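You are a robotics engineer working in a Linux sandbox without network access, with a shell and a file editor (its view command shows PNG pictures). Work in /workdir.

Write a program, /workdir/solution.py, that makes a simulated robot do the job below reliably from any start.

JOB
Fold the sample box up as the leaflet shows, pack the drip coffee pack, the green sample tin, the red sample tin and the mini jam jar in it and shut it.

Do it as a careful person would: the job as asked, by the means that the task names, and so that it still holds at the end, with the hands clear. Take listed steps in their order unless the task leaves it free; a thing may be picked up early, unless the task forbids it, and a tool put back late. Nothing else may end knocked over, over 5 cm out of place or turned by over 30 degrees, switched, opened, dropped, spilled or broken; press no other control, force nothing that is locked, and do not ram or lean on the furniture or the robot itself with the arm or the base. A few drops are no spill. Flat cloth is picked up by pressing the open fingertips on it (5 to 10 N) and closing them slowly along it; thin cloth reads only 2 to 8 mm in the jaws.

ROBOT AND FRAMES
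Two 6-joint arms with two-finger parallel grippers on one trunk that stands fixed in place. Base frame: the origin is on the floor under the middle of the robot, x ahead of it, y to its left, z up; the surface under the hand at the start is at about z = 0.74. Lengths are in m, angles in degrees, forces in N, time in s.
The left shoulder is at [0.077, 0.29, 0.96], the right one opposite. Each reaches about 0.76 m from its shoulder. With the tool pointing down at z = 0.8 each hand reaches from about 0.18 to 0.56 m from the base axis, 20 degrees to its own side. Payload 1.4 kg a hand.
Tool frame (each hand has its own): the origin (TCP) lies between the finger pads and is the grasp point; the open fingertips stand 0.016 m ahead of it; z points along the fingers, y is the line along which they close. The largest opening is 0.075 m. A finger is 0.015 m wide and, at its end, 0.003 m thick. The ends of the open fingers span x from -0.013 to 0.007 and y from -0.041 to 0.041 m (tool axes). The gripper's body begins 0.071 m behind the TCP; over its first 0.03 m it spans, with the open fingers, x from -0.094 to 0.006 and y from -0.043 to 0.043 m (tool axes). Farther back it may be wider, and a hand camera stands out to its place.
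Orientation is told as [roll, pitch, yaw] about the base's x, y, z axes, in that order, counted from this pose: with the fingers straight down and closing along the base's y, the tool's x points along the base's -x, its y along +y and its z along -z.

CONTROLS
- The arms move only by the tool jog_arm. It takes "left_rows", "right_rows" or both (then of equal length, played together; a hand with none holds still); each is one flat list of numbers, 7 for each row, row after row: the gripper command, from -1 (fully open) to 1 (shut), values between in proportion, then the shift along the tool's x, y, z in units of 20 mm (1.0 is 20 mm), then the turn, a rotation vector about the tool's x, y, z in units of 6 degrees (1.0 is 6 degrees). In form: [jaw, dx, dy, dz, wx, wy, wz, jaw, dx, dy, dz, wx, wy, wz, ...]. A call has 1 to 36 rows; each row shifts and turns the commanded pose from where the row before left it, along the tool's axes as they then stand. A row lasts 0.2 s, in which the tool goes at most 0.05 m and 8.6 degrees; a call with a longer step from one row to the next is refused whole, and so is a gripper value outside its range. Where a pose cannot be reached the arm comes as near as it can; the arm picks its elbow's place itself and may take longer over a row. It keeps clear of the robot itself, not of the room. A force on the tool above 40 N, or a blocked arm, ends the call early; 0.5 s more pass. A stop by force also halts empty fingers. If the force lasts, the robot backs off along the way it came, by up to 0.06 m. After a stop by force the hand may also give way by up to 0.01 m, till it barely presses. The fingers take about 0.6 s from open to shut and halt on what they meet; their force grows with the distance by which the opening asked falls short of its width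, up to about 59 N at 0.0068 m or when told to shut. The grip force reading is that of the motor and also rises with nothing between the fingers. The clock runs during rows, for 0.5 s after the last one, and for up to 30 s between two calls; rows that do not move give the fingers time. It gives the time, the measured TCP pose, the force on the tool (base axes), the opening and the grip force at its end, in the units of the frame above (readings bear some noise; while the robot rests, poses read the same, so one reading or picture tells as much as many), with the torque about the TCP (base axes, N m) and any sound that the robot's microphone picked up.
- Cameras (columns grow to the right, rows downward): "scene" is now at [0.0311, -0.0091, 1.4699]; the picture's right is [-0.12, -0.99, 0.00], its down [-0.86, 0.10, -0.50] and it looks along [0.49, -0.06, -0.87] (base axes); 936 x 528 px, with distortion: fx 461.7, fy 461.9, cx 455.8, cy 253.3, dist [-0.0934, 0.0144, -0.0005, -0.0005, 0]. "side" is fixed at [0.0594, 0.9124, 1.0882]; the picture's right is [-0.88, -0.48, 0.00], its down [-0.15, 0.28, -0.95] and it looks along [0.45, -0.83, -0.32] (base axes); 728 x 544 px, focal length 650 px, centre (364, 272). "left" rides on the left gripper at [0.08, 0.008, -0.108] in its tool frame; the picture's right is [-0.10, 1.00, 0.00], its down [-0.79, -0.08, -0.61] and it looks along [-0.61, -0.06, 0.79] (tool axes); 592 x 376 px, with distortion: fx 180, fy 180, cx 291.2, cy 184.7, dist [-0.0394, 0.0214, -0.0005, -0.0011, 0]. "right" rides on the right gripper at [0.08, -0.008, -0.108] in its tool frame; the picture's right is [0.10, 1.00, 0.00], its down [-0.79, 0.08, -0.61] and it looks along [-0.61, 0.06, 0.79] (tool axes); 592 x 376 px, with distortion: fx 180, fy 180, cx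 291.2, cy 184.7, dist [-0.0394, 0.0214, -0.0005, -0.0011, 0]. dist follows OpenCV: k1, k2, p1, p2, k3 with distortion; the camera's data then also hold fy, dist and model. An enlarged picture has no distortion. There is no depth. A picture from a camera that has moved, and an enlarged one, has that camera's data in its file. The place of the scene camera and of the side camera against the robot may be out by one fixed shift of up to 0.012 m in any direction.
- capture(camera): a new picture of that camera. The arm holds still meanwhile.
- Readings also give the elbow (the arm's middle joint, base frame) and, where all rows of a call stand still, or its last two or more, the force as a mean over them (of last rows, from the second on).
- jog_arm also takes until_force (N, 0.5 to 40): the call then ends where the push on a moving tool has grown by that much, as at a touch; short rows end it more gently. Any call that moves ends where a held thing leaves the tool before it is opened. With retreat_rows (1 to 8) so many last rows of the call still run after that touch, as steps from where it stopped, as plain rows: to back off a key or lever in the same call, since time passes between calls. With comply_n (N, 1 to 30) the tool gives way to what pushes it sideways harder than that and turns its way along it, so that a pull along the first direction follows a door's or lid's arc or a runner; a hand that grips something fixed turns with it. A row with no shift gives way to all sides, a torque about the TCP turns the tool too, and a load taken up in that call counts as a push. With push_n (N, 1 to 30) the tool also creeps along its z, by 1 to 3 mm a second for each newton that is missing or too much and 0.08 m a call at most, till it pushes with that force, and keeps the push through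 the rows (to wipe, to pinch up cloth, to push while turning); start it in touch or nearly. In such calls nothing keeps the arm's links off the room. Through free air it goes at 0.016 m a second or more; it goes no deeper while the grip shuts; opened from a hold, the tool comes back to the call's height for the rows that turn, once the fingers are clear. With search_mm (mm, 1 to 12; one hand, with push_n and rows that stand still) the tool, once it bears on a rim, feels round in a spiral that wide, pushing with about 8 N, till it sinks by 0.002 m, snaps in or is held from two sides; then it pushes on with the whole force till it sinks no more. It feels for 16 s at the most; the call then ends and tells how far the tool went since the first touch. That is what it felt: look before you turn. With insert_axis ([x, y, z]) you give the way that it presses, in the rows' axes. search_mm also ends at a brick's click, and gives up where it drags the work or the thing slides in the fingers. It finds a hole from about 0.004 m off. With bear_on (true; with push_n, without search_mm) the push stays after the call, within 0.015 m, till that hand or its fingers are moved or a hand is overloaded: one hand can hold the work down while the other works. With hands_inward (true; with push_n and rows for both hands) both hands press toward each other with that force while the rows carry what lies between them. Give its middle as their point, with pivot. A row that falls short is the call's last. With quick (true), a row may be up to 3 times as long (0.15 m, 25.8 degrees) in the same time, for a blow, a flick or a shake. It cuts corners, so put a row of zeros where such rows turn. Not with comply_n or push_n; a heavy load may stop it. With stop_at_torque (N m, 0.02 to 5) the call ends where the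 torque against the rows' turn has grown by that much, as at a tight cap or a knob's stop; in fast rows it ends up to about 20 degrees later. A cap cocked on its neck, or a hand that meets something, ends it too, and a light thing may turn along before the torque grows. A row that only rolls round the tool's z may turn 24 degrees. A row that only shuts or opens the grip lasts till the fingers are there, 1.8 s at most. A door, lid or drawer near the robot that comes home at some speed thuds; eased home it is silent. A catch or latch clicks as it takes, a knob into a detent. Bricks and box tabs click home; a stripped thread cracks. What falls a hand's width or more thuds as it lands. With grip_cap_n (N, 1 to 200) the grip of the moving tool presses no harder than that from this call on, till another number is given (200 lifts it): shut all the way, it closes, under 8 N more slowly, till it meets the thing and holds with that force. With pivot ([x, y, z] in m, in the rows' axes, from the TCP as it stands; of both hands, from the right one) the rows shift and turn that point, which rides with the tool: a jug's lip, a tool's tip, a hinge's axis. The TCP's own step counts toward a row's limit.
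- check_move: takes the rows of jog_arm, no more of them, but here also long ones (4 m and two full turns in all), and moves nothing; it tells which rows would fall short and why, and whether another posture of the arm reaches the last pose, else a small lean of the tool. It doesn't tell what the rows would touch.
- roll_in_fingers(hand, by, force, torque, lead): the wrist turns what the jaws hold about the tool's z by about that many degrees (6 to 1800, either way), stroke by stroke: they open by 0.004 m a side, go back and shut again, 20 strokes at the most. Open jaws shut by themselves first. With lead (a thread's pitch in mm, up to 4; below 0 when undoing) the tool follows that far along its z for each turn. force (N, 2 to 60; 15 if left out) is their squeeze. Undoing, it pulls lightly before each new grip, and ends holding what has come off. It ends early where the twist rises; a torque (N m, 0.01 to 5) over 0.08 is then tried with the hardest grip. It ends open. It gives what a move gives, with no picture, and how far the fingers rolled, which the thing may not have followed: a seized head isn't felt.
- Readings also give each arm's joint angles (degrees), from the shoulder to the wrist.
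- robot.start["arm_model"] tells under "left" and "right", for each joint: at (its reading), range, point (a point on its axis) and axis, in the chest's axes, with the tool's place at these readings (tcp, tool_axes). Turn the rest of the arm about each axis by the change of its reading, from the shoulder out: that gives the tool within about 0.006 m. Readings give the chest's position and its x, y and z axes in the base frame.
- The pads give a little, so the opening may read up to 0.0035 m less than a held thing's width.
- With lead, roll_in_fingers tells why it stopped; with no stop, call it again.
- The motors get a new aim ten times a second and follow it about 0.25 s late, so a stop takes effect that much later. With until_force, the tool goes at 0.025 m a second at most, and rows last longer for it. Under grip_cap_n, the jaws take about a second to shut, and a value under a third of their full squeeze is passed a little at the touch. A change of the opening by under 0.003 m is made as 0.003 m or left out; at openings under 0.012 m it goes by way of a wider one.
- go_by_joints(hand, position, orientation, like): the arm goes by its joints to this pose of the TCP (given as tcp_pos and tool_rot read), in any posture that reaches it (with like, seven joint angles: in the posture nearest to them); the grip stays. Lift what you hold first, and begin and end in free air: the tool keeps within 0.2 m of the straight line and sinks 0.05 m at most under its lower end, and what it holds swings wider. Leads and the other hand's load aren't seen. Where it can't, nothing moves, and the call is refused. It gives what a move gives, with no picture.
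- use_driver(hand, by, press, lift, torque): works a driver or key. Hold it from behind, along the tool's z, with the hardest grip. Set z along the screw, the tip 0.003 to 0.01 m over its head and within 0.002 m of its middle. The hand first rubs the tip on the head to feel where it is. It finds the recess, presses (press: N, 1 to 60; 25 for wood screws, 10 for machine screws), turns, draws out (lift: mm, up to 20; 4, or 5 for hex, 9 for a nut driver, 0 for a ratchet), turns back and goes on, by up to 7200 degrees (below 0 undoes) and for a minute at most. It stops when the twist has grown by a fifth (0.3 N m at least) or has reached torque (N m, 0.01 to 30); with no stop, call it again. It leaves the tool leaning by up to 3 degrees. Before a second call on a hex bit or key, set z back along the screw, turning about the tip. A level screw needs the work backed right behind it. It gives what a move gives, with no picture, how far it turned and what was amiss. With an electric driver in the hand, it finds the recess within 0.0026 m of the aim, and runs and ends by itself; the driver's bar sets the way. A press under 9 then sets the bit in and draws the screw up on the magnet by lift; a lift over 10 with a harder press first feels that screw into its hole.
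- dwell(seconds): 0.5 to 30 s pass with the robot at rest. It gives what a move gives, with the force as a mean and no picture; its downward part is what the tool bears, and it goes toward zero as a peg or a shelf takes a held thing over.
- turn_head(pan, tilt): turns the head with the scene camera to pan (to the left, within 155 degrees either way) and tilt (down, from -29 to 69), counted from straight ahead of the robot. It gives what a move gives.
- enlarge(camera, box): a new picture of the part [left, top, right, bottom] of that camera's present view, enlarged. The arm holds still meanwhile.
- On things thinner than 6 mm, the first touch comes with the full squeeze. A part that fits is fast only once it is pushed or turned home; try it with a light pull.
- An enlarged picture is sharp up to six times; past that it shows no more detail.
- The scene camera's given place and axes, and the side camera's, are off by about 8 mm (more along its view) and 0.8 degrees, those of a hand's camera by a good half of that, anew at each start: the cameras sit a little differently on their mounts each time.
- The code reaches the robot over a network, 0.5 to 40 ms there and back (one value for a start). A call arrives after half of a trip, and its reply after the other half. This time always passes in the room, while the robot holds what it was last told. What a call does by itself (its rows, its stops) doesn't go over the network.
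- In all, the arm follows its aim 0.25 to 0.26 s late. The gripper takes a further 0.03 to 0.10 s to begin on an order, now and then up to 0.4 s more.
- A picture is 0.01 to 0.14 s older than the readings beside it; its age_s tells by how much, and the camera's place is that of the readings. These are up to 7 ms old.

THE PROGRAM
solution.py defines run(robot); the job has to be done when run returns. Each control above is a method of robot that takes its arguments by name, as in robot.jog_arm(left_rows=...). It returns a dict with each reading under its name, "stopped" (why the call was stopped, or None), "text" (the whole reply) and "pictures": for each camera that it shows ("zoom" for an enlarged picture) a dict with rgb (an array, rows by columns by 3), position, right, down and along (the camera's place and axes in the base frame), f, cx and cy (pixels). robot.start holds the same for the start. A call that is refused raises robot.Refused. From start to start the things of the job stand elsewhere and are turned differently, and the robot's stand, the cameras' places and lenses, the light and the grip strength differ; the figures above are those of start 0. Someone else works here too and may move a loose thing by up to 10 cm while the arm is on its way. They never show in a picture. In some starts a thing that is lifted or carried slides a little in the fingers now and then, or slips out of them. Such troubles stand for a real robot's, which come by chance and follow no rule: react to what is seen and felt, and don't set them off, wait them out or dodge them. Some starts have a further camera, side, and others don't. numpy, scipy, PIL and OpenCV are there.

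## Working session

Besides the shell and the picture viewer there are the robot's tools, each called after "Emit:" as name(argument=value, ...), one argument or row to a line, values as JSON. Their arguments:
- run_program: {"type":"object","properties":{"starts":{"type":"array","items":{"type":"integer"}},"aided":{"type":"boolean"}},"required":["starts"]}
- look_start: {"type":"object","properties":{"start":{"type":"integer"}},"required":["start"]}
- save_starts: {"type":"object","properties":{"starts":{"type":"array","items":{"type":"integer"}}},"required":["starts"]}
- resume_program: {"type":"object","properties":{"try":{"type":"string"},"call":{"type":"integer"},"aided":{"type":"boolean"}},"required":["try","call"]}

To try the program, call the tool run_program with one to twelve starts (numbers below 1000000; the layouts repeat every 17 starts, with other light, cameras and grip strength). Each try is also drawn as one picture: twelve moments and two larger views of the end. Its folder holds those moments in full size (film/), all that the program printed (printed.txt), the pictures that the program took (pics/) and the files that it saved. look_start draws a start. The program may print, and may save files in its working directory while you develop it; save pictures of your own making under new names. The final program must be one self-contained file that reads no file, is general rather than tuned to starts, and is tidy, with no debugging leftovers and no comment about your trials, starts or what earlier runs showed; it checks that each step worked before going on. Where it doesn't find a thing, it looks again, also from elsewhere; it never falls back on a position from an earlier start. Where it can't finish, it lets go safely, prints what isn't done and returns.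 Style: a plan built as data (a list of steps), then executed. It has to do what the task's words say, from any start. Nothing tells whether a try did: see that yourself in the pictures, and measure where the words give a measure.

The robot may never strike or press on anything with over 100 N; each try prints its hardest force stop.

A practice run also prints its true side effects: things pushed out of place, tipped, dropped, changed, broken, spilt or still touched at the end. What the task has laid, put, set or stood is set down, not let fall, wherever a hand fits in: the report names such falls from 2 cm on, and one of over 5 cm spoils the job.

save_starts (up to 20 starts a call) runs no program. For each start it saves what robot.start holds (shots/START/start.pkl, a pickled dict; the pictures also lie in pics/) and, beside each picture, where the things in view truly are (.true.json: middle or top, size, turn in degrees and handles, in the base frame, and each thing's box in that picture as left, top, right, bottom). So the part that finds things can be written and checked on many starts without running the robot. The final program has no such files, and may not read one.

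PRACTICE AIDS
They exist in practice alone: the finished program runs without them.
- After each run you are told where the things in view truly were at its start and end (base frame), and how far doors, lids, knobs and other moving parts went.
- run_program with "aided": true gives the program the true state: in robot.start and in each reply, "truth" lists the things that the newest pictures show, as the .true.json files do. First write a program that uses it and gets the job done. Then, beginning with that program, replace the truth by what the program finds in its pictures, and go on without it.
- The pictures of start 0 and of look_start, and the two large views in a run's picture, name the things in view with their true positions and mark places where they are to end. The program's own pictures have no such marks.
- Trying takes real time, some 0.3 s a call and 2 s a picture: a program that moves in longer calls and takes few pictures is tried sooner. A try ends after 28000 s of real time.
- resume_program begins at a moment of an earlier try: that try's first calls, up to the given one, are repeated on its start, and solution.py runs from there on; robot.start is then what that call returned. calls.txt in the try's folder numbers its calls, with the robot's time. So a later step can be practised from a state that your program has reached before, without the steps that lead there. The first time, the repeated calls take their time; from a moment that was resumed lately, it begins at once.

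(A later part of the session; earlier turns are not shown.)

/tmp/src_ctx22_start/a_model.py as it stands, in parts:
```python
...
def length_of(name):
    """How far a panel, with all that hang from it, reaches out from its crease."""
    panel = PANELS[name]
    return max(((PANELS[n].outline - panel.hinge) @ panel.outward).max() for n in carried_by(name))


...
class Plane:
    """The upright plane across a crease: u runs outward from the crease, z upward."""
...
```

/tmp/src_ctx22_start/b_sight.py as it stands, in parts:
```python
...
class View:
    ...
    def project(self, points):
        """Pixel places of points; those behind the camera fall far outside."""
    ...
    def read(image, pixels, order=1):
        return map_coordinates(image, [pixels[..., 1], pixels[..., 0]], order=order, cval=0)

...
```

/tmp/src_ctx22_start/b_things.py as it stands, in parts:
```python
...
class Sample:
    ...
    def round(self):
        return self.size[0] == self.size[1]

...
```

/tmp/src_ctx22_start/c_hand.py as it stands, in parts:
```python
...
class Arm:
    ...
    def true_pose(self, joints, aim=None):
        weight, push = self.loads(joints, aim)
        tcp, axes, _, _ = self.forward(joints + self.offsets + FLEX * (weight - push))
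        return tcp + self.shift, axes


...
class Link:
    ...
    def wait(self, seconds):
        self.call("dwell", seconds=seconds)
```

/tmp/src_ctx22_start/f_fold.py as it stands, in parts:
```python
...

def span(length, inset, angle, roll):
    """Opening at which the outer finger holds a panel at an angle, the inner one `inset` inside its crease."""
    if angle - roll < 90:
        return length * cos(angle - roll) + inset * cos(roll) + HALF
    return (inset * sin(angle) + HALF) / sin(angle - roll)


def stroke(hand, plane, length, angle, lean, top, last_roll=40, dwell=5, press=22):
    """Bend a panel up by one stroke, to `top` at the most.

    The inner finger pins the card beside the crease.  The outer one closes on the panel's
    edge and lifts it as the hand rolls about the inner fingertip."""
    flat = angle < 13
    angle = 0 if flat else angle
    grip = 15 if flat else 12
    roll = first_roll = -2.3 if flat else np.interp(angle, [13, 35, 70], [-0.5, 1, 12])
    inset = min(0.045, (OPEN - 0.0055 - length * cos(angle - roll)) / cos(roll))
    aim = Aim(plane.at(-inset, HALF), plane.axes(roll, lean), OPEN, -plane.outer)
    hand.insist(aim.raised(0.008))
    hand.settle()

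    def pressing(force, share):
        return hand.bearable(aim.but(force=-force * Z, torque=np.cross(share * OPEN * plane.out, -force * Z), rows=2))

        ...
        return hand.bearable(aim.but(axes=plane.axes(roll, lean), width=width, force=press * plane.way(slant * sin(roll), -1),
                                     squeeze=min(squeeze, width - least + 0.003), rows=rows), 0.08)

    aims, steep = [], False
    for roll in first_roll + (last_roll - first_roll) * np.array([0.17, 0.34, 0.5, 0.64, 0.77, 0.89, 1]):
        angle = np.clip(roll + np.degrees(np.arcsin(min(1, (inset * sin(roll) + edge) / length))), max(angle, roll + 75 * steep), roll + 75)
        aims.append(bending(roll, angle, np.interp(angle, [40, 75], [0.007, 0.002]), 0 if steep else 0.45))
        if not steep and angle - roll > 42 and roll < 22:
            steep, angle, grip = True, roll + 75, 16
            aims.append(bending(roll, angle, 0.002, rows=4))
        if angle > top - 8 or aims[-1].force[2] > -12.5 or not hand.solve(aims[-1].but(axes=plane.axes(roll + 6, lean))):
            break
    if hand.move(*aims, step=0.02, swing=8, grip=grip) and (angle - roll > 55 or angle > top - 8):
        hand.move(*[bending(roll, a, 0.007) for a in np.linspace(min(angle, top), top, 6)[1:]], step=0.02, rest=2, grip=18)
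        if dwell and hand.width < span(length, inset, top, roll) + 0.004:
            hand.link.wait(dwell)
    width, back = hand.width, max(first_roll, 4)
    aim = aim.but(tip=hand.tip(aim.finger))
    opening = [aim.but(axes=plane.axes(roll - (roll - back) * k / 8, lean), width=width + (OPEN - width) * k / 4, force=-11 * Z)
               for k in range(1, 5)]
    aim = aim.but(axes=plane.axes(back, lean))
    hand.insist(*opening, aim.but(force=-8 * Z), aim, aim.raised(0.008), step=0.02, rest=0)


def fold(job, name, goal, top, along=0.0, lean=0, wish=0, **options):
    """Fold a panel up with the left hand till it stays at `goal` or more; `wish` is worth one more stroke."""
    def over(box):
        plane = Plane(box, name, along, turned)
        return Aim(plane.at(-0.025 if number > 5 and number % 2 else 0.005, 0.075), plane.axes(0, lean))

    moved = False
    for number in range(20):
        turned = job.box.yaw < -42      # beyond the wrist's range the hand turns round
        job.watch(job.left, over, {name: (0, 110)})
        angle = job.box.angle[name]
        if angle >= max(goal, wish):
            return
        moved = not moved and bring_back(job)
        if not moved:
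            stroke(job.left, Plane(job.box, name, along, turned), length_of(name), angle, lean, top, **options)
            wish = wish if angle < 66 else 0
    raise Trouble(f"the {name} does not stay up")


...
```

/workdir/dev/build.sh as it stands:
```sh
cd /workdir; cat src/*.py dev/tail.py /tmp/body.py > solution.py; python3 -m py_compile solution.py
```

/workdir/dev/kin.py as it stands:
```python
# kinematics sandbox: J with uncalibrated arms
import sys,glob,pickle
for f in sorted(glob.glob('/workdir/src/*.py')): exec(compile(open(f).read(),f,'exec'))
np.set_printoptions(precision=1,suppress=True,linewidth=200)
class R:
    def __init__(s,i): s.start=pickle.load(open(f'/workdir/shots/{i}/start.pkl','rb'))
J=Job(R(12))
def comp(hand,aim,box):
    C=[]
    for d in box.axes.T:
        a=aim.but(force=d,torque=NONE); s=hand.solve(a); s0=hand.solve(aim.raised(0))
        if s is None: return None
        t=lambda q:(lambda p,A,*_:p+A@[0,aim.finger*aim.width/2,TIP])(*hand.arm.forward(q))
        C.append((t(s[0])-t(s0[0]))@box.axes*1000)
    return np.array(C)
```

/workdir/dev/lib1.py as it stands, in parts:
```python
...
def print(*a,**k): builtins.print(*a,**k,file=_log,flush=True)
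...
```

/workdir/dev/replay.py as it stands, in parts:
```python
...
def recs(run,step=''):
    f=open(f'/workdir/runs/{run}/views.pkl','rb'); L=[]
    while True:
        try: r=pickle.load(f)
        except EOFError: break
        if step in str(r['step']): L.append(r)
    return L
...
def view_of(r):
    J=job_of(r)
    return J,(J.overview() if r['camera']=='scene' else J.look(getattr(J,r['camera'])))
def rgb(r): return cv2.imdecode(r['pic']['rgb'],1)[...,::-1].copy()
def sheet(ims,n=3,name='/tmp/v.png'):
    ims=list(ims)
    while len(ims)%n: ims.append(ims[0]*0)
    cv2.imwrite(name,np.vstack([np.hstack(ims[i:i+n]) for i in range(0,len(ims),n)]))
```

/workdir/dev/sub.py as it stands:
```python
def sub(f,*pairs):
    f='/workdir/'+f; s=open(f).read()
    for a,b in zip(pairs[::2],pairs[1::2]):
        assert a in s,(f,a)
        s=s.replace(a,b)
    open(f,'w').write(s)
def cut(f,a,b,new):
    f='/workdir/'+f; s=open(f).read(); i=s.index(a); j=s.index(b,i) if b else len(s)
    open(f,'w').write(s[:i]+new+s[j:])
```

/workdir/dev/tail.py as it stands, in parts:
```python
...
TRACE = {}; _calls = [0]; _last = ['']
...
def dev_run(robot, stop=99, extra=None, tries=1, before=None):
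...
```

```bash
cd /workdir; awk '$1>=890' runs/164_start78/log.txt | cut -c1-110 | head -64
```

```text
892   fit [-1.7  0.5] 0 err [ 1.8 -1.9] 0.6 LW=-1/0 (0.3s)
894      l stroke [-51 207  14] [-126  207   11] w75 g0 [-2  2] 0 B=-0 Lid=-0 LW=0
894      l stroke [-55 206   9] [-130  206    6] w75 g0 [-2  2] 0 B=-0 Lid=-0 LW=0
896      l stroke [-63 204   0] [-137  204   -1] w74 g0 [-2  2] 0 B=-0 Lid=0 LW=0
898      l stroke [-69 205   2] [-130  205    1] w61 g9 [-5  4] 0 B=-0 Lid=0 LW=0
900      l stroke [-67 204   4] [-105  204   36] w50 g0 [-6  4] 0 B=-0 Lid=0 LW=0
903      l stroke [-69 204  10] [-144  204   16] w75 g0 [-6  4] 0 B=-0 Lid=0 LW=0
904   fit [-3.  2.] 0 err [ 2.8 -1.9] 1.0 LW=-1/0 (0.3s)
906      l stroke [-55 205  14] [-129  205   11] w75 g0 [-3  2] 0 B=-0 Lid=0 LW=0
907      l stroke [-55 205   9] [-129  205    6] w75 g0 [-3  2] 0 B=-0 Lid=0 LW=0
908      l stroke [-60 203   0] [-135  203   -1] w75 g0 [-3  2] 0 B=-0 Lid=0 LW=0
910      l stroke [-64 204   2] [-129  204    1] w66 g11 [-5  3] 0 B=-0 Lid=0 LW=0
913      l stroke [-62 204   4] [-103  204   39] w54 g0 [-5  3] 0 B=-0 Lid=0 LW=0
916      l stroke [-63 203   9] [-137  203   15] w75 g0 [-5  3] 0 B=-0 Lid=0 LW=0
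917   fit [-2.   2.3] 0 err [ 2.8 -0.6] 1.3 LW=-0/0 (0.3s)
919      l stroke [-52 207  11] [-127  207    7] w75 g0 [-3  1] 0 B=-0 Lid=0 LW=0
920      l stroke [-55 205   8] [-130  205    5] w75 g0 [-3  1] 0 B=-0 Lid=0 LW=0
921      l stroke [-62 203   0] [-136  203   -1] w75 g0 [-3  1] 0 B=-0 Lid=0 LW=0
923      l stroke [-67 204   1] [-131  203   -1] w64 g10 [-6  2] 0 B=-0 Lid=0 LW=0
926      l stroke [-65 204   4] [-107  204   39] w54 g0 [-6  3] 0 B=-0 Lid=0 LW=1
928      l stroke [-63 205  10] [-137  205   15] w75 g0 [-6  2] 0 B=-0 Lid=0 LW=1
929   fit [-3.5  1.5] 0 err [ 2.2 -0.1] 0.6 LW=-1/1 (0.3s)
931      l stroke [-54 205  12] [-129  205    9] w75 g0 [-2  0] 0 B=-0 Lid=0 LW=1
932      l stroke [-54 205  10] [-129  205    7] w75 g0 [-2  0] 0 B=-0 Lid=0 LW=1
934      l stroke [-62 204   2] [-136  204    0] w75 g0 [-2  0] 0 B=-0 Lid=0 LW=1
935      l stroke [-66 204   3] [-129  204    1] w63 g10 [-6  2] 0 B=-0 Lid=0 LW=1
938      l stroke [-65 204   4] [-104  204   37] w52 g0 [-6  2] 0 B=-0 Lid=0 LW=6
940      l stroke [-67 204   9] [-141  204   15] w75 g0 [-6  2] 0 B=-0 Lid=0 LW=6
942   fit [-2.8  0.5] 0 err [ 3.5 -1.6] 0.9 LW=3/6 (0.3s)
943      l stroke [-54 204  10] [-129  204    7] w75 g0 [-3  2] 0 B=-0 Lid=0 LW=6
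945      l stroke [-61 205   1] [-135  205    0] w74 g0 [-3  2] 0 B=-0 Lid=0 LW=6
947      l stroke [-66 203   2] [-130  204    0] w63 g10 [-5  3] 0 B=-0 Lid=0 LW=6
949      l stroke [-66 204   4] [-106  204   39] w53 g0 [-5  3] 0 B=-0 Lid=0 LW=24
951      l stroke [-69 204   9] [-144  204   15] w75 g0 [-5  3] 0 B=-0 Lid=0 LW=24
953   fit [-2.6  2. ] 0 err [ 2.9 -0.6] 1.1 LW=22/24 (0.3s)
957   fit [ 0.2 -2.2] -0 err [ 3.2 -2.8] 0.9  (0.1s)
958      l steer_ [109   0  31] [69  0 31] w41 g0 [-3  3] 0 B=-0 Lid=0 LW=24
962      l steer_ [89  0 31] [86  0 31] w3 g17 [-2  3] 0 B=-0 Lid=0 LW=24
964      l steer_ [103  -2  31] [100  -2  31] w3 g18 [11 -2] 0 B=0 Lid=0 LW=24
966      l steer_ [122  -2  62] [83 -1 63] w40 g0 [11 -2] 0 B=0 Lid=0 LW=24
967   fit [-0.4 -2.3] -0 err [ 4.  -2.9] 1.1  (0.1s)
974   fit [-1.6  1.5] 0 err [ 2.4 -1.5] 1.2 LW=22/24 (0.3s)
975      l stroke [-51 205  13] [-125  205   13] w75 g0 [-2  1] 0 B=0 Lid=-0 LW=24
976      l stroke [-53 206   9] [-128  206    9] w75 g0 [-2  1] 0 B=0 Lid=-0 LW=24
978      l stroke [-61 205  -1] [-135  205    2] w74 g0 [-2  1] 0 B=-0 Lid=0 LW=24
980      l stroke [-61 205   1] [-125  205    1] w64 g11 [-2  1] 0 B=-0 Lid=0 LW=24
982      l stroke [-61 206   3] [-102  206   32] w50 g0 [-2  1] 0 B=-0 Lid=0 LW=73
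984      l stroke [-63 206  10] [-138  206   16] w75 g0 [-2  1] 0 B=-0 Lid=0 LW=35
986   fit [-0.4  1.7] 0 err [2.  0.3] 1.2 LW=34/35 (0.3s)
988      l stroke [-49 206  13] [-124  206   14] w75 g0 [-2  0] 0 B=-0 Lid=0 LW=35
988      l stroke [-49 205   8] [-124  205    9] w75 g0 [-2  0] 0 B=-0 Lid=0 LW=35
990      l stroke [-54 205   0] [-128  205    2] w75 g0 [-2  0] 0 B=-0 Lid=0 LW=35
992      l stroke [-53 206   1] [-113  206    2] w60 g3 [-3  1] 0 B=-0 Lid=0 LW=48
995      l stroke [-52 205   4] [-81 205  25] w36 g0 [-3  1] 0 B=-0 Lid=0 LW=111
997      l stroke [-56 205   5] [-67 204  13] w14 g0 [-3  1] 0 B=-0 Lid=0 LW=149
1005      l stroke [-56 206  11] [-131  206   17] w75 g0 [-3  1] 0 B=-0 Lid=0 LW=87
1008   fit [-0.8 -1.6] -0 err [ 2.2 -2.3] 1.2 LW=85/87 (0.3s)
1008 FAILED ValueError() [('fold', 1497), ('stroke', 2199)] [0.379 0.062 y-16 t0 L=89 R=89 LFe=90 RFe=90 LBe=9
```

```bash
cd /workdir; grep "== 6" runs/162_start121/log.txt | cut -c1-150; cat > /tmp/body.py <<'E'
def run(robot):
    TRACE['right wall']=('R',[0,1,2])
    n=[0]; global stroke
    _s=stroke
    def stroke(*a, **k):
        n[0]+=1
        if n[0]>9: raise ValueError
        return _s(*a, **k)
    dev_run(robot, stop=7)
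E
sh dev/build.sh
```

```text
149 == 6 fold the right wall up (call 126, real 241) [0.394 0.189 y-34 t0 ]
```

Emit:
resume_program(
  try="162_start121",
  call=126,
  aided=true,
)

```text
start 121: the program ran to its end; ended at 273 s after 93 calls; force stops 3, the hardest at 40 N; side effects: none; picture: runs/165_start121/film.png
truly, at the start (base frame, m): sample box middle [0.479, 0.123, 0.741], turned -27.0 degrees; drip coffee pack middle [0.489, -0.297, 0.754], turned 61.0 degrees; sample box inside top [0.48, 0.124, 0.743], turned -27.0 degrees; sample tin middle [0.624, -0.115, 0.754], turned -159.0 degrees; sample tin middle [0.361, -0.121, 0.754], turned 11.0 degrees; mini jam jar middle [0.397, -0.198, 0.757], turned 133.0 degrees; sample box left front ear middle [0.332, 0.081, 0.741], turned to -0.0 degrees (shut 90.0, open 0.0); sample box left side middle [0.38, 0.174, 0.741], turned to 0.0 degrees (shut 90.0, open 0.0); sample box front wall middle [0.431, 0.03, 0.741], turned to -0.0 degrees (shut 90.0, open 0.0); sample box wall top middle [0.418, 0.005, 0.741], turned to -0.0 degrees (shut 90.0, open 0.0); sample box inner wall middle [0.405, -0.02, 0.741], turned to -0.0 degrees (shut 90.0, open 0.0); sample box left back ear middle [0.428, 0.266, 0.741], turned to 0.0 degrees (shut 90.0, open 0.0); sample box right front ear middle [0.53, -0.022, 0.741], turned to -0.0 degrees (shut 90.0, open 0.0); sample box back wall middle [0.527, 0.215, 0.741], turned to -0.0 degrees (shut 90.0, open 0.0); sample box right side middle [0.579, 0.071, 0.741], turned to 0.0 degrees (shut 90.0, open 0.0); sample box left lid wing middle [0.485, 0.352, 0.741], turned to 0.0 degrees (shut 90.0, open 0.0)
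truly, at the end (base frame, m): sample box middle [0.382, 0.197, 0.742], turned -34.0 degrees; drip coffee pack middle [0.489, -0.297, 0.754], turned 61.0 degrees; sample box inside top [0.383, 0.198, 0.743], turned -34.0 degrees; sample tin middle [0.545, -0.371, 0.755], turned -159.0 degrees; sample tin middle [0.339, -0.273, 0.755], turned 11.0 degrees; mini jam jar middle [0.404, -0.222, 0.757], turned 133.0 degrees; sample box right side middle [0.458, 0.146, 0.766], turned to 79.1 degrees (shut 90.0, open 0.0); sample box right front ear middle [0.4, 0.058, 0.766], turned to -1.2 degrees (shut 90.0, open 0.0); sample box right back ear middle [0.516, 0.232, 0.766], turned to -1.3 degrees (shut 90.0, open 0.0); sample box front wall middle [0.324, 0.11, 0.742], turned to 0.0 degrees (shut 90.0, open 0.0); sample box back wall middle [0.44, 0.283, 0.742], turned to -0.0 degrees (shut 90.0, open 0.0); sample box wall top middle [0.308, 0.087, 0.742], turned to 0.0 degrees (shut 90.0, open 0.0); sample box inner wall middle [0.293, 0.064, 0.742], turned to 0.0 degrees (shut 90.0, open 0.0); sample box left side middle [0.29, 0.259, 0.742], turned to 0.1 degrees (shut 90.0, open 0.0); sample box left front ear middle [0.231, 0.172, 0.742], turned to -0.0 degrees (shut 90.0, open 0.0); sample box left back ear middle [0.348, 0.345, 0.742], turned to 0.2 degrees (shut 90.0, open 0.0)
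truly, parts that move: sample box left front ear turns from 90 (shut) to 0 (open) degrees: -0 at the start, -0 to -0 on the way, -0 at the end; sample box left side turns from 90 (shut) to 0 (open) degrees: 0 at the start, 0 to 0.1 on the way, 0.1 at the end; sample box front wall turns from 90 (shut) to 0 (open) degrees: -0 at the start, -0 to 0.4 on the way, 0 at the end; sample box wall top turns from 90 (shut) to 0 (open) degrees: -0 at the start, -0 to -0 on the way, 0 at the end; sample box inner wall turns from 90 (shut) to 0 (open) degrees: -0 at the start, -0 to -0 on the way, 0 at the end; sample box left back ear turns from 90 (shut) to 0 (open) degrees: 0 at the start, 0 to 0.2 on the way, 0.2 at the end; sample box right front ear turns from 90 (shut) to 0 (open) degrees: -0 at the start, -2.1 to -0 on the way, -1.2 at the end; sample box back wall turns from 90 (shut) to 0 (open) degrees: -0 at the start, -0 to 0.2 on the way, -0 at the end
```

```bash
cd /workdir; cut -c1-100 runs/165_start121/log.txt | grep -v "w75 g0" | head -70
```

```text
149 resumed /workdir/runs/162_start121/steps.pkl fold the right wall up 0.0
149 == 6 fold the right wall up (call 126, real 124) [0.394 0.189 y-34 t0 ]
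151   fit [-0.5 -2.1] -0 err [  8.6 -21.5] -0.8 R=-2/0 (0.2s)
158      l stroke [135  -2   0] [61 -2  5] w74 g0 [-9 21] 0 R=0
159      l stroke [131  -2   0] [65 -2  3] w66 g3 [-8 20] 0 R=1
162      l stroke [110  -4  40] [65 -3  2] w58 g0 [-9 20] 0 R=10
166   fit [-0.9 -0.7] -0 err [  7.7 -21.1] -1.0 R=5/10 (0.2s)
170      l stroke [135  -1   0] [61 -1  5] w74 g0 [-8 21] 0 R=10
172      l stroke [129   0   0] [64  0  3] w65 g1 [-8 21] 0 R=12
175      l stroke [109  -4  39] [65 -3  2] w57 g0 [-11  21] 0 R=22
178   fit [-4.3  0.9] -0 err [  6.4 -20.2] -0.2 R=13/22 (0.2s)
183      l stroke [132  -1   1] [57 -1  4] w75 g1 [-6 20] 0 R=22
184      l stroke [127  -1   3] [57 -1  4] w70 g12 [-6 20] 0 R=26
187      l stroke [106  -4  40] [63 -4  3] w57 g0 [-22  33] 0 R=33
191   fit [-11.6  13. ] -3 err [ 10.8 -20.2] -1.1 R=36/32 (0.2s)
195    !! stopped in row 3 (left hand): force 40 N stroke
198      l stroke [111  -3   4] [45 -4  3] w66 g2 [-11  20] 0 R=47
201    !! stopped in row 10 (left hand): the arm was blocked (hand on something outside) stroke
201      l stroke [94 -1 32] [64  0 10] w38 g3 [-28  37] 0 R=62
206   fit [-24.4  21.5] -3 err [  9.4 -20.7] -0.4 R=46/45 (0.2s)
209   fit [1. 1.] 0 err [ 10.5 -19.7] -0.4 R=46/45 (0.2s)
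212    !! stopped in row 3 (left hand): force 40 N stroke
216      l stroke [106  -5   6] [42 -5  3] w64 g0 [-10  19] 0 R=60
219      l stroke [76 -4 25] [44 -4  3] w39 g0 [-11  20] 0 R=113
222    !! stopped in row 7 (left hand): the arm was blocked (hand on something outside) stroke
222      l stroke [77 -2 25] [61 -2 12] w21 g1 [-24  36] 0 R=99
230      l stroke [118  -7   8] [43 -7  7] w74 g0 [-30  42] 0 R=67
232   fit [-21.8  20.8] -3 err [  8.7 -20.8] -1.2 R=67/67 (0.9s)
234   fit [-0.2  1.4] 0 err [  8.4 -19.5] -1.0 R=68/67 (0.2s)
236   fit [ 0.5 -1. ] -0 err [  8.9 -20.4] -1.0  (0.1s)
237      l steer_ [111   0  30] [69  0 29] w42 g0 [-9 20] 0 R=67
242      l steer_ [84  0 31] [82  0 31] w2 g20 [-11  21] 0 R=88
244      l steer_ [155  19  31] [153  18  31] w2 g20 [ 43 -26] 0 R=89
244      l steer_ [159  16  30] [156  15  30] w2 g19 [ 44 -30] 0 R=89
246      l steer_ [178  19  64] [139  12  64] w40 g0 [ 43 -29] 0 R=67
248   fit [ 1.6 -1.2] 0 err [  9.6 -20.9] -0.5  (0.1s)
252   fit [ 1.2 -1. ] -0 err [ 10.8 -21.9] -0.5 R=68/67 (0.2s)
254      l stroke [118  -1  22] [45 -1  8] w74 g0 [-11  22] 0 R=67
255      l stroke [118   0  23] [45 -1  8] w74 g0 [-11  22] 0 R=67
256      l stroke [104  -2  14] [30 -3  3] w74 g0 [-11  22] 0 R=67
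258      l stroke [94 -3 15] [30 -4  3] w65 g0 [-10  22] 0 R=79
262      l stroke [75 -3 30] [35 -3  4] w48 g0 [-10  21] 0 R=112
264      l stroke [59 -3 20] [34 -3  3] w30 g3 [-13  23] 0 R=135
273   fit [-2.9  1.9] -0 err [  9.9 -21. ] -0.7 R=79/79 (0.2s)
273 == 7 set the box straight (call 219, real 271) [0.382 0.197 y-34 t0 R=79]
```

```bash
cd /workdir; python3 - <<'E'
exec(open('/workdir/dev/sub.py').read())
sub('src/f_fold.py',
'''def span(length, inset, angle, roll):''','''VARIANTS = ((0, 0), (0, 7), (0.004, 3), (-0.004, 7), (0.007, 3), (-0.002, 11))    # of a stroke: shift outward, more grip


def span(length, inset, angle, roll):''',
'def stroke(hand, plane, length, angle, lean, top, last_roll=40, dwell=5, press=22):','def stroke(hand, plane, length, angle, lean, top, firmer, last_roll=40, press=22):',
'    grip = 15 if flat else 12\n','    grip = (15 if flat else 12) + firmer\n',
'steep, angle, grip = True, roll + 75, 16','steep, angle, grip = True, roll + 75, 16 + firmer / 2',
'''        if dwell and hand.width < span(length, inset, top, roll) + 0.004:
            hand.link.wait(dwell)
''','''    if firmer or hand.width < span(length, inset, top, roll) + 0.004:
        hand.link.wait(5 + firmer / 2)
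''',
'''    """Fold a panel up with the left hand till it stays at `goal` or more; `wish` is worth one more stroke."""
''','''    """Fold a panel up with the left hand till it stays at `goal` or more; `wish` is worth one more stroke.

    After a stroke that gains nothing, the next variant is tried."""
''',
'''    moved = False
    for number in range(20):''','''    moved, misses, before = False, 0, -90
    for number in range(26):''',
'''            stroke(job.left, Plane(job.box, name, along, turned), length_of(name), angle, lean, top, **options)
            wish = wish if angle < 66 else 0
''','''            misses += angle < before + 2.5
            plane, (shift, firmer) = Plane(job.box, name, along, turned), VARIANTS[misses % len(VARIANTS)]
            plane.origin += shift * plane.out
            stroke(job.left, plane, length_of(name), angle, lean, top, firmer, **options)
            before, wish = angle, wish if angle < 66 else 0
''')
E
cat > /tmp/body.py <<'E'
def run(robot):
    TRACE['left wing']=('LW Lid B',[0,1,2])
    dev_run(robot, stop=19)
E
sh dev/build.sh; grep -n "dwell" src/*.py
```

```text
src/c_hand.py:363:        self.call("dwell", seconds=seconds)
```

Emit:
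resume_program(
  try="162_start78",
  call=654,
  aided=true,
)

```text
start 78: the program ran to its end; ended at 1029 s after 97 calls; force stops 0; side effects: none; picture: runs/166_start78/film.png
truly, at the start (base frame, m): sample box middle [0.375, 0.133, 0.741], turned -17.0 degrees; drip coffee pack middle [0.326, -0.266, 0.754], turned -36.0 degrees; sample box inside top [0.375, 0.135, 0.743], turned -17.0 degrees; sample tin middle [0.546, -0.169, 0.754], turned 74.0 degrees; sample tin middle [0.47, -0.285, 0.754], turned 63.0 degrees; mini jam jar middle [0.33, -0.143, 0.757], turned 97.0 degrees; sample box left front ear middle [0.238, 0.065, 0.741], turned to -0.0 degrees (shut 90.0, open 0.0); sample box wall top middle [0.337, 0.006, 0.741], turned to -0.0 degrees (shut 90.0, open 0.0); sample box front wall middle [0.345, 0.033, 0.741], turned to -0.0 degrees (shut 90.0, open 0.0); sample box inner wall middle [0.329, -0.02, 0.741], turned to 0.0 degrees (shut 90.0, open 0.0); sample box left side middle [0.268, 0.165, 0.741], turned to 0.0 degrees (shut 90.0, open 0.0); sample box right front ear middle [0.451, 0.001, 0.741], turned to -0.0 degrees (shut 90.0, open 0.0); sample box right side middle [0.482, 0.101, 0.741], turned to 0.0 degrees (shut 90.0, open 0.0); sample box left back ear middle [0.298, 0.265, 0.741], turned to 0.0 degrees (shut 90.0, open 0.0); sample box back wall middle [0.404, 0.233, 0.741], turned to -0.0 degrees (shut 90.0, open 0.0); sample box right back ear middle [0.511, 0.201, 0.741], turned to 0.0 degrees (shut 90.0, open 0.0)
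truly, at the end (base frame, m): sample box middle [0.368, 0.064, 0.742], turned -14.0 degrees; drip coffee pack middle [0.326, -0.266, 0.754], turned -36.0 degrees; sample box inside top [0.369, 0.066, 0.743], turned -14.0 degrees; sample tin middle [0.541, -0.324, 0.755], turned 74.0 degrees; sample tin middle [0.47, -0.285, 0.754], turned 63.0 degrees; mini jam jar middle [0.402, -0.325, 0.757], turned 97.0 degrees; sample box left lid wing middle [0.339, 0.285, 0.761], turned to 87.4 degrees (shut 90.0, open 0.0); sample box lid middle [0.419, 0.261, 0.741], turned to 0.0 degrees (shut 90.0, open 0.0); sample box lid flap middle [0.439, 0.341, 0.76], turned to 65.4 degrees (shut 90.0, open 0.0); sample box left back ear middle [0.33, 0.151, 0.767], turned to 91.9 degrees (shut 90.0, open 0.0); sample box back wall middle [0.394, 0.165, 0.742], turned to -0.0 degrees (shut 90.0, open 0.0); sample box right lid wing middle [0.5, 0.244, 0.761], turned to 86.5 degrees (shut 90.0, open 0.0); sample box right back ear middle [0.444, 0.121, 0.767], turned to 94.7 degrees (shut 90.0, open 0.0); sample box left side middle [0.284, 0.086, 0.767], turned to 88.7 degrees (shut 90.0, open 0.0); sample box wall top middle [0.35, -0.009, 0.792], turned to 79.2 degrees (shut 90.0, open 0.0); sample box left front ear middle [0.294, 0.005, 0.767], turned to 89.6 degrees (shut 90.0, open 0.0)
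truly, parts that move: sample box left front ear turns from 90 (shut) to 0 (open) degrees: -0 at the start, -0 to 89.6 on the way, 89.6 at the end; sample box wall top turns from 90 (shut) to 0 (open) degrees: -0 at the start, -0 to 79.2 on the way, 79.2 at the end; sample box front wall turns from 90 (shut) to 0 (open) degrees: -0 at the start, -0 to 89.5 on the way, 89.5 at the end; sample box inner wall turns from 90 (shut) to 0 (open) degrees: 0 at the start, 0 to 99.9 on the way, 99.9 at the end; sample box left side turns from 90 (shut) to 0 (open) degrees: 0 at the start, 0 to 88.8 on the way, 88.7 at the end; sample box right front ear turns from 90 (shut) to 0 (open) degrees: -0 at the start, -0 to 89.6 on the way, 89.6 at the end; sample box right side turns from 90 (shut) to 0 (open) degrees: 0 at the start, 0 to 89.3 on the way, 89.3 at the end; sample box left back ear turns from 90 (shut) to 0 (open) degrees: 0 at the start, 0 to 91.9 on the way, 91.9 at the end
```

```bash
cd /workdir; awk '$1>=890' runs/166_start78/log.txt | grep -v "w75 g0\|w74 g0" | cut -c1-100 | head -50
```

```text
892   fit [-0.9  1.1] 0 err [ 1.8 -1.1] 0.4 LW=-1/0 (0.3s)
900      l stroke [-65 205   2] [-128  205    0] w63 g11 [-4  2] 0 B=-0 Lid=0 LW=0
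902      l stroke [-63 205   4] [-106  205   35] w53 g0 [-5  2] 0 B=-0 Lid=0 LW=0
906   fit [-1.9  2. ] 0 err [ 2.9 -0.1] 0.8 LW=-2/0 (0.3s)
912      l stroke [-67 205   3] [-128  205    1] w61 g10 [-5  2] 0 B=-0 Lid=0 LW=0
915      l stroke [-71 205   4] [-108  205   37] w49 g0 [-5  2] 0 B=-0 Lid=0 LW=0
927   fit [-2.5  0.2] 0 err [ 2.4 -1.9] 1.1 LW=-1/0 (0.3s)
934      l stroke [-73 206   2] [-134  206    0] w60 g7 [-7  4] 0 B=-0 Lid=0 LW=0
936      l stroke [-74 206   4] [-112  206   37] w50 g0 [-7  4] 0 B=-0 Lid=0 LW=20
947   fit [-5.5  1.6] 0 err [ 1.8 -2.3] 0.5 LW=18/20 (0.3s)
953      l stroke [-65 205   2] [-125  205    1] w60 g1 [-2  2] 0 B=-0 Lid=0 LW=20
955      l stroke [-70 203   3] [-106  203   34] w47 g0 [-2  2] 0 B=-0 Lid=0 LW=26
966   fit [0.5 1.5] -0 err [ 2.4 -0.9] 0.4 LW=24/26 (0.3s)
972      l stroke [-62 205   2] [-124  205    1] w61 g8 [-3  1] 0 B=-0 Lid=0 LW=26
974      l stroke [-64 204   4] [-99 204  33] w45 g0 [-3  1] 0 B=-0 Lid=0 LW=80
985   fit [-1.   0.4] -0 err [ 2.4 -0.4] 0.3 LW=45/46 (0.3s)
990      l stroke [-52 206   2] [-112  207    5] w60 g1 [-2  0] 0 B=-0 Lid=0 LW=52
994      l stroke [-52 205   4] [-83 205  26] w38 g0 [-2  0] 0 B=-0 Lid=0 LW=108
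995      l stroke [-54 205   5] [-68 205  15] w18 g0 [-2  0] 0 B=-0 Lid=0 LW=141
1008   fit [ 0.5 -1.3] -0 err [ 2.8 -1.7] 0.3 LW=82/83 (0.3s)
1014      l stroke [-41 206   3] [-93 206  14] w54 g0 [-4  2] 0 B=-0 Lid=0 LW=86
1017      l stroke [-42 205   5] [-78 205  32] w45 g0 [-4  2] 0 B=-0 Lid=0 LW=111
1018      l stroke [-44 205   5] [-62 205  19] w23 g0 [-4  2] 0 B=-0 Lid=0 LW=147
1029   fit [-2.2  1.9] 0 err [1.7 0.1] 0.4 LW=87/87 (0.3s)
1029 == 19 pack the coffee pack (call 751, real 190) [0.368 0.064 y-14 t0 L=89 R=89 LFe=90 RFe=90 LB
```

```bash
cd /workdir; cat dev/replay.py; cat dev/views.py; sed -n '/^class View/,/^class Edges/p' src/b_sight.py
```

```text
# offline access to recorded views
exec(open('/workdir/dev/kin.py').read())
_s=open('/workdir/dev/tail.py').read()
import copy
exec(_s[_s.index('def _plain'):_s.index('_step = [0]')])
def recs(run,step=''):
    f=open(f'/workdir/runs/{run}/views.pkl','rb'); L=[]
    while True:
        try: r=pickle.load(f)
        except EOFError: break
        if step in str(r['step']): L.append(r)
    return L
class RR:
    def __init__(s,r,start): s.r=r; s.start=start
    def capture(s,camera): return {'pictures':{camera:{**s.r['pic'],'rgb':cv2.imdecode(s.r['pic']['rgb'],1)}}}
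def job_of(r):
    return _restore(r['job'],RR(r,{}))
def view_of(r):
    J=job_of(r)
    return J,(J.overview() if r['camera']=='scene' else J.look(getattr(J,r['camera'])))
def rgb(r): return cv2.imdecode(r['pic']['rgb'],1)[...,::-1].copy()
def sheet(ims,n=3,name='/tmp/v.png'):
    ims=list(ims)
    while len(ims)%n: ims.append(ims[0]*0)
    cv2.imwrite(name,np.vstack([np.hstack(ims[i:i+n]) for i in range(0,len(ims),n)]))
import pickle,sys,cv2,numpy as np
run,step=sys.argv[1],sys.argv[2]
f=open(f'/workdir/runs/{run}/views.pkl','rb'); L=[]
while True:
    try: r=pickle.load(f)
    except EOFError: break
    if 'pic' in r and step in str(r['step']): L.append(r)
sel=L[int(sys.argv[3]):int(sys.argv[4])] if len(sys.argv)>3 else L
print(len(L),[(r['camera'],round(r['job'][1]['time_s'])) for r in sel])
ims=[cv2.resize(cv2.imdecode(r['pic']['rgb'],1)[...,::-1],(640,380)) for r in sel]
while len(ims)%2: ims.append(ims[0]*0)
cv2.imwrite('/tmp/v.png',np.vstack([np.hstack(ims[i:i+2]) for i in range(0,len(ims),2)]))
class View:
    """A picture, its camera, and colour measures that are taken against the table's."""

    def __init__(self, picture, table=None):
        self.rgb = cv2.GaussianBlur(np.asarray(picture["rgb"], np.float32), (0, 0), 0.7)
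        self.eye = np.array(picture["position"], float)
        self.axes = Rotation.from_matrix(np.c_[picture["right"], picture["down"], picture["along"]]).as_matrix()
        self.focal = np.array([picture["f"], picture.get("fy", picture["f"])])
        self.middle = np.array([picture["cx"], picture["cy"]]) - 0.5
        self.dist = picture.get("dist", np.zeros(5))
        self.size = np.array(self.rgb.shape[1::-1])
        self.free = np.ones(self.rgb.shape[:2], np.uint8)
        self.table = table
        self.sway = (0.001, 0.4)    # how far the camera may be from its pose, m and degrees

    def project(self, points):
        """Pixel places of points; those behind the camera fall far outside."""
        local = (np.asarray(points) - self.eye) @ self.axes
        depth = np.maximum(local[..., 2], 0.2 * np.linalg.norm(local, axis=-1))
        x, y = local[..., 0] / depth, local[..., 1] / depth
        k1, k2, p1, p2, k3 = self.dist
        r = x * x + y * y
        gain = 1 + r * (k1 + r * (k2 + r * k3))
        flat = np.stack([x * gain + 2 * p1 * x * y + p2 * (r + 2 * x * x),
                         y * gain + p1 * (r + 2 * y * y) + 2 * p2 * x * y], -1)
        return np.where((local[..., 2] < depth)[..., None], -9e3, flat * self.focal + self.middle)

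    @staticmethod
    def read(image, pixels, order=1):
        return map_coordinates(image, [pixels[..., 1], pixels[..., 0]], order=order, cval=0)

    def hide(self, points, margin=7):
        """Leave out the part of the picture that the hull of these points covers."""
        pixels = self.project(points)
        pixels = pixels[pixels[:, 0] > -9e3].round().astype(np.int32)
        if len(pixels):
            cv2.fillConvexPoly(self.free, cv2.convexHull(pixels), 0)
            cv2.polylines(self.free, [cv2.convexHull(pixels)], True, 0, 2 * margin)

    def classify(self):
        """Tell card, bare table, and ground (table or floor) apart."""
        if self.table is None:
            self.table = self.table_colour()
        self.colour = self.rgb / self.table.astype(np.float32)
        red, green, blue = np.moveaxis(self.colour, -1, 0)
        self.light = self.colour.mean(-1) + 0.02
        self.warm = np.minimum(red - blue, 2.6 * (red - green))
        hue = (red - blue) / self.light
        self.card = ((hue > 0.42) & (red - green > 0.17 * self.light) & (green > 1.08 * blue)
                     & (green > 0.5 * red) & (self.free > 0)).astype(np.uint8)
        self.bare = ((np.abs(hue) < 0.17) & (np.abs(red + blue - 2 * green) < 0.2 * self.light)
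                     & (self.light > 0.5) & (self.light < 1.42) & (self.free > 0)).astype(np.uint8)
        floor = (np.abs(red - green) < 0.12 * self.light) & (self.light > 0.3) & (self.light < 1.42)
        self.ground = (self.bare | floor & (self.free > 0)).astype(np.uint8)
        return self

    def table_colour(self):
        """The commonest bluish grey on the table top before the robot."""
        pixels = self.project(table_grid((0.28, 0.55), (-0.35, 0.55), 0.006)).reshape(-1, 2)
        pixels = pixels[self.read(self.free, pixels, 0) > 0].round().astype(int)
        colours = self.rgb[pixels[:, 1], pixels[:, 0]] + 1
        tones = np.log(np.c_[colours[:, 0] / colours[:, 2], colours.mean(1) ** 0.25])
        usable = (tones[:, 0] < 0.12) & (colours.mean(1) > 0.45 * np.percentile(colours.mean(1), 80))
        colours, tones = colours[usable], tones[usable]
        if len(colours) < 50:
            raise Trouble("the table is not in view")
        near = np.abs(tones[::max(1, len(tones) // 300), None] - tones).max(-1) < 0.04
        return np.median(colours[near[near.sum(1).argmax()]], 0)

    def from_above(self, image, grid):
        pixels = self.project(grid).astype(np.float32)
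        return cv2.remap(image, pixels[..., 0], pixels[..., 1], cv2.INTER_LINEAR)

    def on_plane(self, points, height=TABLE):
        """Where points appear on a level plane."""
        return self.eye + (points - self.eye) * ((height - self.eye[2]) / (points[..., 2:] - self.eye[2]))

    def nudge(self, shift, spin):
        self.eye = self.eye + shift
        self.axes = twist(spin) @ self.axes


def table_grid(xs, ys, step, height=TABLE):
    return np.stack(np.meshgrid(np.arange(*xs, step), np.arange(*ys, step), [height], indexing="ij"), -1)[:, :, 0]


class Edges:
```

```bash
cd /workdir; cat > /tmp/tips.py <<'E'
exec(open('/workdir/dev/replay.py').read())
import sys
ims=[]
for run in sys.argv[1:]:
    r=[r for r in recs(run,'left wing') if r.get('camera')=='left'][-1]
    J,v=view_of(r); h=J.left
    tcp,axes=h.arm.true_pose(h.joints,h.aim)
    im=rgb(r); Zm=5
    row=[]
    for s in (-1,1):
        pts=np.array([(7,0,16),(-13,0,16),(-13,3,16),(7,3,16),(7,0,16),(7,0,-20)])/1000*[1,s,1]+s*h.width/2*Y
        px=v.project(tcp+pts@axes.T)
        c=px[0].round().astype(int); x0,y0=c[0]-24,c[1]-24
        crop=cv2.resize(im[y0:y0+48,x0:x0+48],None,fx=Zm,fy=Zm,interpolation=cv2.INTER_CUBIC)
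        cv2.polylines(crop,[((px-(x0,y0)+0.5)*Zm).round().astype(np.int32)],False,(0,255,0),1)
        row.append(crop)
    cv2.putText(row[0],run[4:],(4,14),0,0.5,(0,0,255),1)
    ims.append(np.hstack(row)); print(run,(h.mount[:3]*1000).round(1),np.degrees(h.mount[3:]).round(2),h.width)
sheet(ims,3)
E
python3 /tmp/tips.py 162_start75 162_start78 162_start79 162_start76 162_start80 162_start81 162_start83 162_start91 162_start121
```

```text
162_start75 [9.6 1.8 0.8] [0.1 0.3 0. ] 0.0749
162_start78 [ 1.1 -2.2 -0.4] [-0.2  0.4  0. ] 0.0749
162_start79 [-0.5  0.7 -6.1] [-0.  -0.1  0. ] 0.075
162_start76 [-1.9 -4.1 -0.4] [0.1 0.3 0.1] 0.075
162_start80 [1.4 0.1 0.9] [-0.3  0.3  0. ] 0.0748
162_start81 [-2.1  3.7  5.4] [ 0.1  0.1 -0.1] 0.0746
162_start83 [-1.9  0.7 -1.5] [-0.2  0.  -0.1] 0.0748
162_start91 [ 3.7 -2.1 -3.2] [-0.1  0.7  0. ] 0.0749
162_start121 [ 1.6  1.2 -0.4] [-0.1  0.5 -0.1] 0.0747
```

View /tmp/v.png

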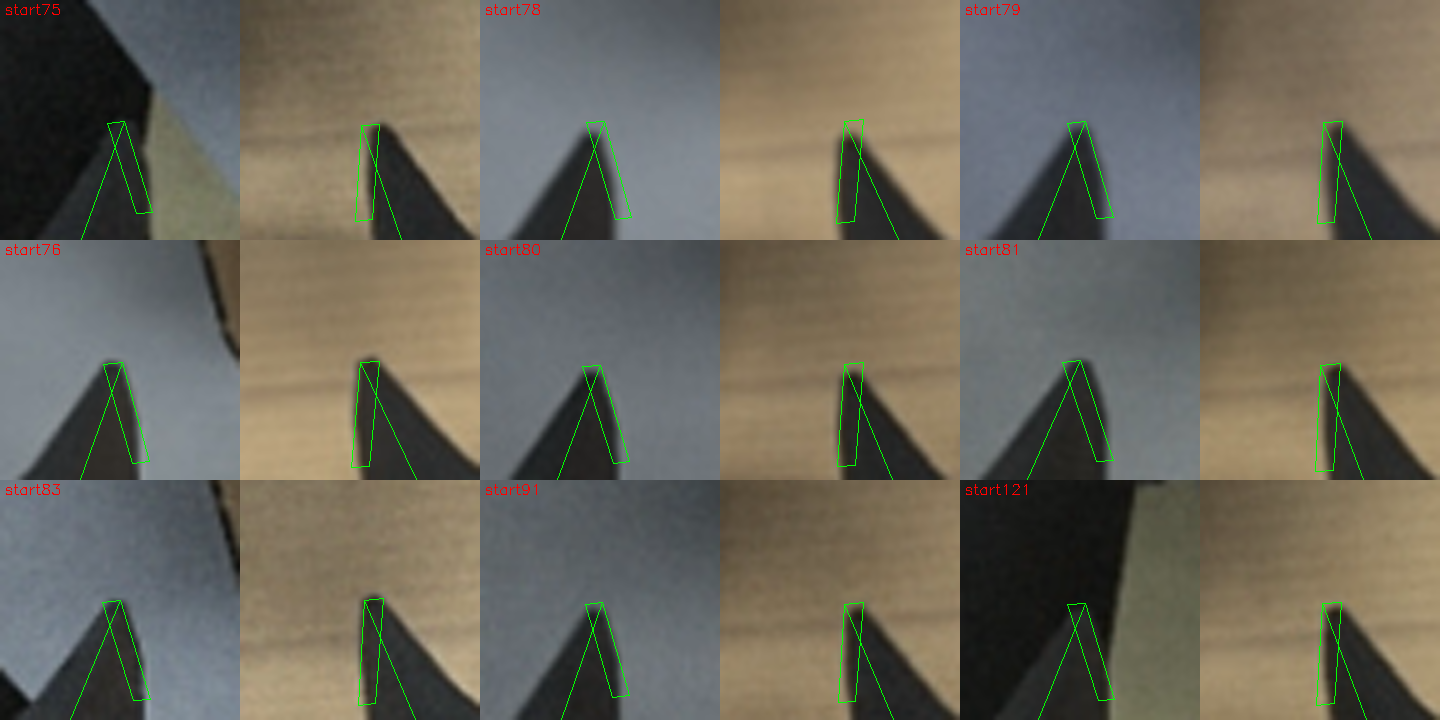

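```bash
cd /workdir; grep "== 17" runs/162_start83/log.txt | cut -c1-150; cat > /tmp/body.py <<'E'
def run(robot):
    TRACE['right wing']=('RW',[0,1,2])
    dev_run(robot, stop=18)
E
sh dev/build.sh
```

```text
713 == 17 fold the right wing up (call 533, real 1193) [0.378 0.056 y-10 t0 L=89 R=90 LFe=90 RFe=90 LBe=93 RBe=94 F=90 T=82 I=97 Fl=64]
```

Emit:
resume_program(
  try="162_start83",
  call=533,
  aided=true,
)

```text
start 83: the program ran to its end; ended at 856 s after 92 calls; force stops 3, the hardest at 40 N; side effects: none; picture: runs/167_start83/film.png
truly, at the start (base frame, m): sample box middle [0.383, 0.217, 0.741], turned 26.0 degrees; drip coffee pack middle [0.446, -0.053, 0.754], turned 31.0 degrees; sample box inside top [0.383, 0.219, 0.743], turned 26.0 degrees; sample tin middle [0.546, 0.001, 0.754], turned 141.0 degrees; sample tin middle [0.648, -0.125, 0.754], turned 108.0 degrees; mini jam jar middle [0.359, -0.162, 0.757], turned -145.0 degrees; sample box left side middle [0.283, 0.168, 0.741], turned to 0.0 degrees (shut 90.0, open 0.0); sample box front wall middle [0.429, 0.123, 0.741], turned to -0.0 degrees (shut 90.0, open 0.0); sample box left front ear middle [0.329, 0.074, 0.741], turned to -0.0 degrees (shut 90.0, open 0.0); sample box wall top middle [0.441, 0.098, 0.741], turned to -0.0 degrees (shut 90.0, open 0.0); sample box back wall middle [0.338, 0.311, 0.741], turned to -0.0 degrees (shut 90.0, open 0.0); sample box left back ear middle [0.238, 0.262, 0.741], turned to 0.0 degrees (shut 90.0, open 0.0); sample box inner wall middle [0.453, 0.073, 0.741], turned to -0.0 degrees (shut 90.0, open 0.0); sample box right side middle [0.484, 0.266, 0.741], turned to -0.0 degrees (shut 90.0, open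 0.0); sample box right front ear middle [0.53, 0.171, 0.741], turned to -0.0 degrees (shut 90.0, open 0.0); sample box right back ear middle [0.439, 0.359, 0.741], turned to 0.0 degrees (shut 90.0, open 0.0)
truly, at the end (base frame, m): sample box middle [0.375, 0.06, 0.742], turned -10.0 degrees; drip coffee pack middle [0.466, -0.27, 0.754], turned -1.0 degrees; sample box inside top [0.375, 0.062, 0.743], turned -10.0 degrees; sample tin middle [0.531, -0.261, 0.755], turned 142.0 degrees; sample tin middle [0.309, -0.29, 0.755], turned 108.0 degrees; mini jam jar middle [0.364, -0.24, 0.757], turned -144.0 degrees; sample box right lid wing middle [0.492, 0.25, 0.761], turned to 85.7 degrees (shut 90.0, open 0.0); sample box lid middle [0.409, 0.261, 0.741], turned to 0.0 degrees (shut 90.0, open 0.0); sample box lid flap middle [0.423, 0.342, 0.76], turned to 63.4 degrees (shut 90.0, open 0.0); sample box right back ear middle [0.445, 0.123, 0.767], turned to 94.5 degrees (shut 90.0, open 0.0); sample box back wall middle [0.392, 0.163, 0.742], turned to -0.0 degrees (shut 90.0, open 0.0); sample box left lid wing middle [0.31, 0.281, 0.742], turned to 0.1 degrees (shut 90.0, open 0.0); sample box left back ear middle [0.329, 0.143, 0.767], turned to 92.9 degrees (shut 90.0, open 0.0); sample box right side middle [0.46, 0.046, 0.767], turned to 89.7 degrees (shut 90.0, open 0.0); sample box wall top middle [0.362, -0.015, 0.792], turned to 82.4 degrees (shut 90.0, open 0.0); sample box left front ear middle [0.305, -0.005, 0.767], turned to 89.6 degrees (shut 90.0, open 0.0)
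truly, parts that move: sample box left side turns from 90 (shut) to 0 (open) degrees: 0 at the start, 0 to 136.1 on the way, 88.8 at the end; sample box front wall turns from 90 (shut) to 0 (open) degrees: -0 at the start, -0.1 to 93.4 on the way, 89.5 at the end; sample box left front ear turns from 90 (shut) to 0 (open) degrees: -0 at the start, -3.3 to 131.7 on the way, 89.6 at the end; sample box wall top turns from 90 (shut) to 0 (open) degrees: -0 at the start, -0.1 to 98.3 on the way, 82.4 at the end; sample box back wall turns from 90 (shut) to 0 (open) degrees: -0 at the start, -0.6 to 2.8 on the way, -0 at the end; sample box left back ear turns from 90 (shut) to 0 (open) degrees: 0 at the start, -3.3 to 160.8 on the way, 92.9 at the end; sample box inner wall turns from 90 (shut) to 0 (open) degrees: -0 at the start, -3.2 to 111.8 on the way, 96.7 at the end; sample box right side turns from 90 (shut) to 0 (open) degrees: -0 at the start, -0 to 130.9 on the way, 89.7 at the end
```

```bash
cd /workdir; awk '$1>=730' runs/167_start83/log.txt | grep -v "steer_" | awk '!(/w75 g0/ && $6+0>6)' | cut -c1-90 | head -60
```

```text
731      l stroke [131 205   6] [ 56 205   9] w75 g0 [-2 -3] 0 RW=6
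732      l stroke [126 202   0] [ 51 202   4] w74 g0 [-2 -3] 0 RW=6
734      l stroke [121 202   0] [ 55 202   3] w66 g0 [ 0 -3] 0 RW=7
737      l stroke [101 201  42] [ 59 201   5] w56 g0 [-1 -3] 0 RW=22
740   fit [ 1.8 -0.5] -0 err [3.  3.9] 0.2 RW=23/22 (0.3s)
746      l stroke [119 203   2] [ 44 204   4] w75 g0 [-3 -4] 0 RW=22
748      l stroke [116 202   4] [ 45 202   4] w71 g13 [-3 -4] 0 RW=25
751      l stroke [ 83 203  35] [ 49 203   5] w46 g0 [-3 -4] 0 RW=23
753      l stroke [ 61 200  16] [ 48 200   5] w17 g0 [-4 -4] 0 RW=23
762   fit [-1.8 -0.7] 0 err [2.2 3.2] 0.3 RW=23/23 (0.3s)
766    !! stopped in row 3 (left hand): force 40 N stroke
766      l stroke [119 204   3] [ 44 205   5] w75 g0 [-2 -3] 0 RW=23
767      l stroke [118 204   2] [ 43 204   4] w75 g1 [-2 -3] 0 RW=23
769      l stroke [115 203   3] [ 43 203   4] w73 g16 [-2 -3] 0 RW=26
771      l stroke [ 85 202  35] [ 51 202   5] w45 g2 [-7 -6] 0 RW=77
773      l stroke [ 76 200  32] [ 52 199  10] w32 g15 [-17  -8] 0 RW=66
787   fit [-16.6  -5.1] 5 err [2.6 3.1] 0.9 RW=39/41 (0.3s)
790   fit [-0.6 -1.4] -0 err [2.  1.7] 0.9 RW=39/41 (0.3s)
794   fit [-0.7 -4. ] -0 err [ 1.3 -2.2] 0.8  (0.1s)
803   fit [ 6. -2.] 1 err [4.4 0.7] 1.0  (0.1s)
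808   fit [-1.5  2.7] -0 err [2.8 3.4] 1.0 RW=39/41 (0.3s)
810      l stroke [123 203  17] [ 48 204  13] w74 g0 [-3 -3] 0 RW=41
811      l stroke [121 205  13] [ 47 205   9] w74 g0 [-3 -3] 0 RW=41
813      l stroke [113 204   4] [ 39 204   4] w74 g0 [-3 -3] 0 RW=41
815      l stroke [105 204   5] [ 39 204   4] w66 g0 [-3 -3] 0 RW=51
817      l stroke [ 75 203  29] [ 41 202   5] w42 g0 [-3 -3] 0 RW=110
819      l stroke [ 58 204  16] [ 44 204   6] w18 g1 [-6 -3] 0 RW=141
832   fit [-1.1 -1. ] 1 err [4.7 2.4] 0.7 RW=83/84 (0.3s)
836      l stroke [100 205  17] [ 27 205   4] w74 g0 [-5 -2] 0 RW=84
838      l stroke [ 80 205  14] [ 27 205   3] w54 g0 [-4 -3] 0 RW=93
842      l stroke [ 67 204  33] [ 30 204   5] w46 g0 [-4 -3] 0 RW=116
844      l stroke [ 49 203  19] [ 32 203   5] w22 g0 [-6 -3] 0 RW=150
856   fit [-3.1  0. ] 0 err [2.6 3.4] 1.1 RW=84/86 (0.3s)
856 == 18 fold the left wing up (call 625, real 800) [0.375 0.060 y-10 t0 L=89 R=90 LFe=90
```

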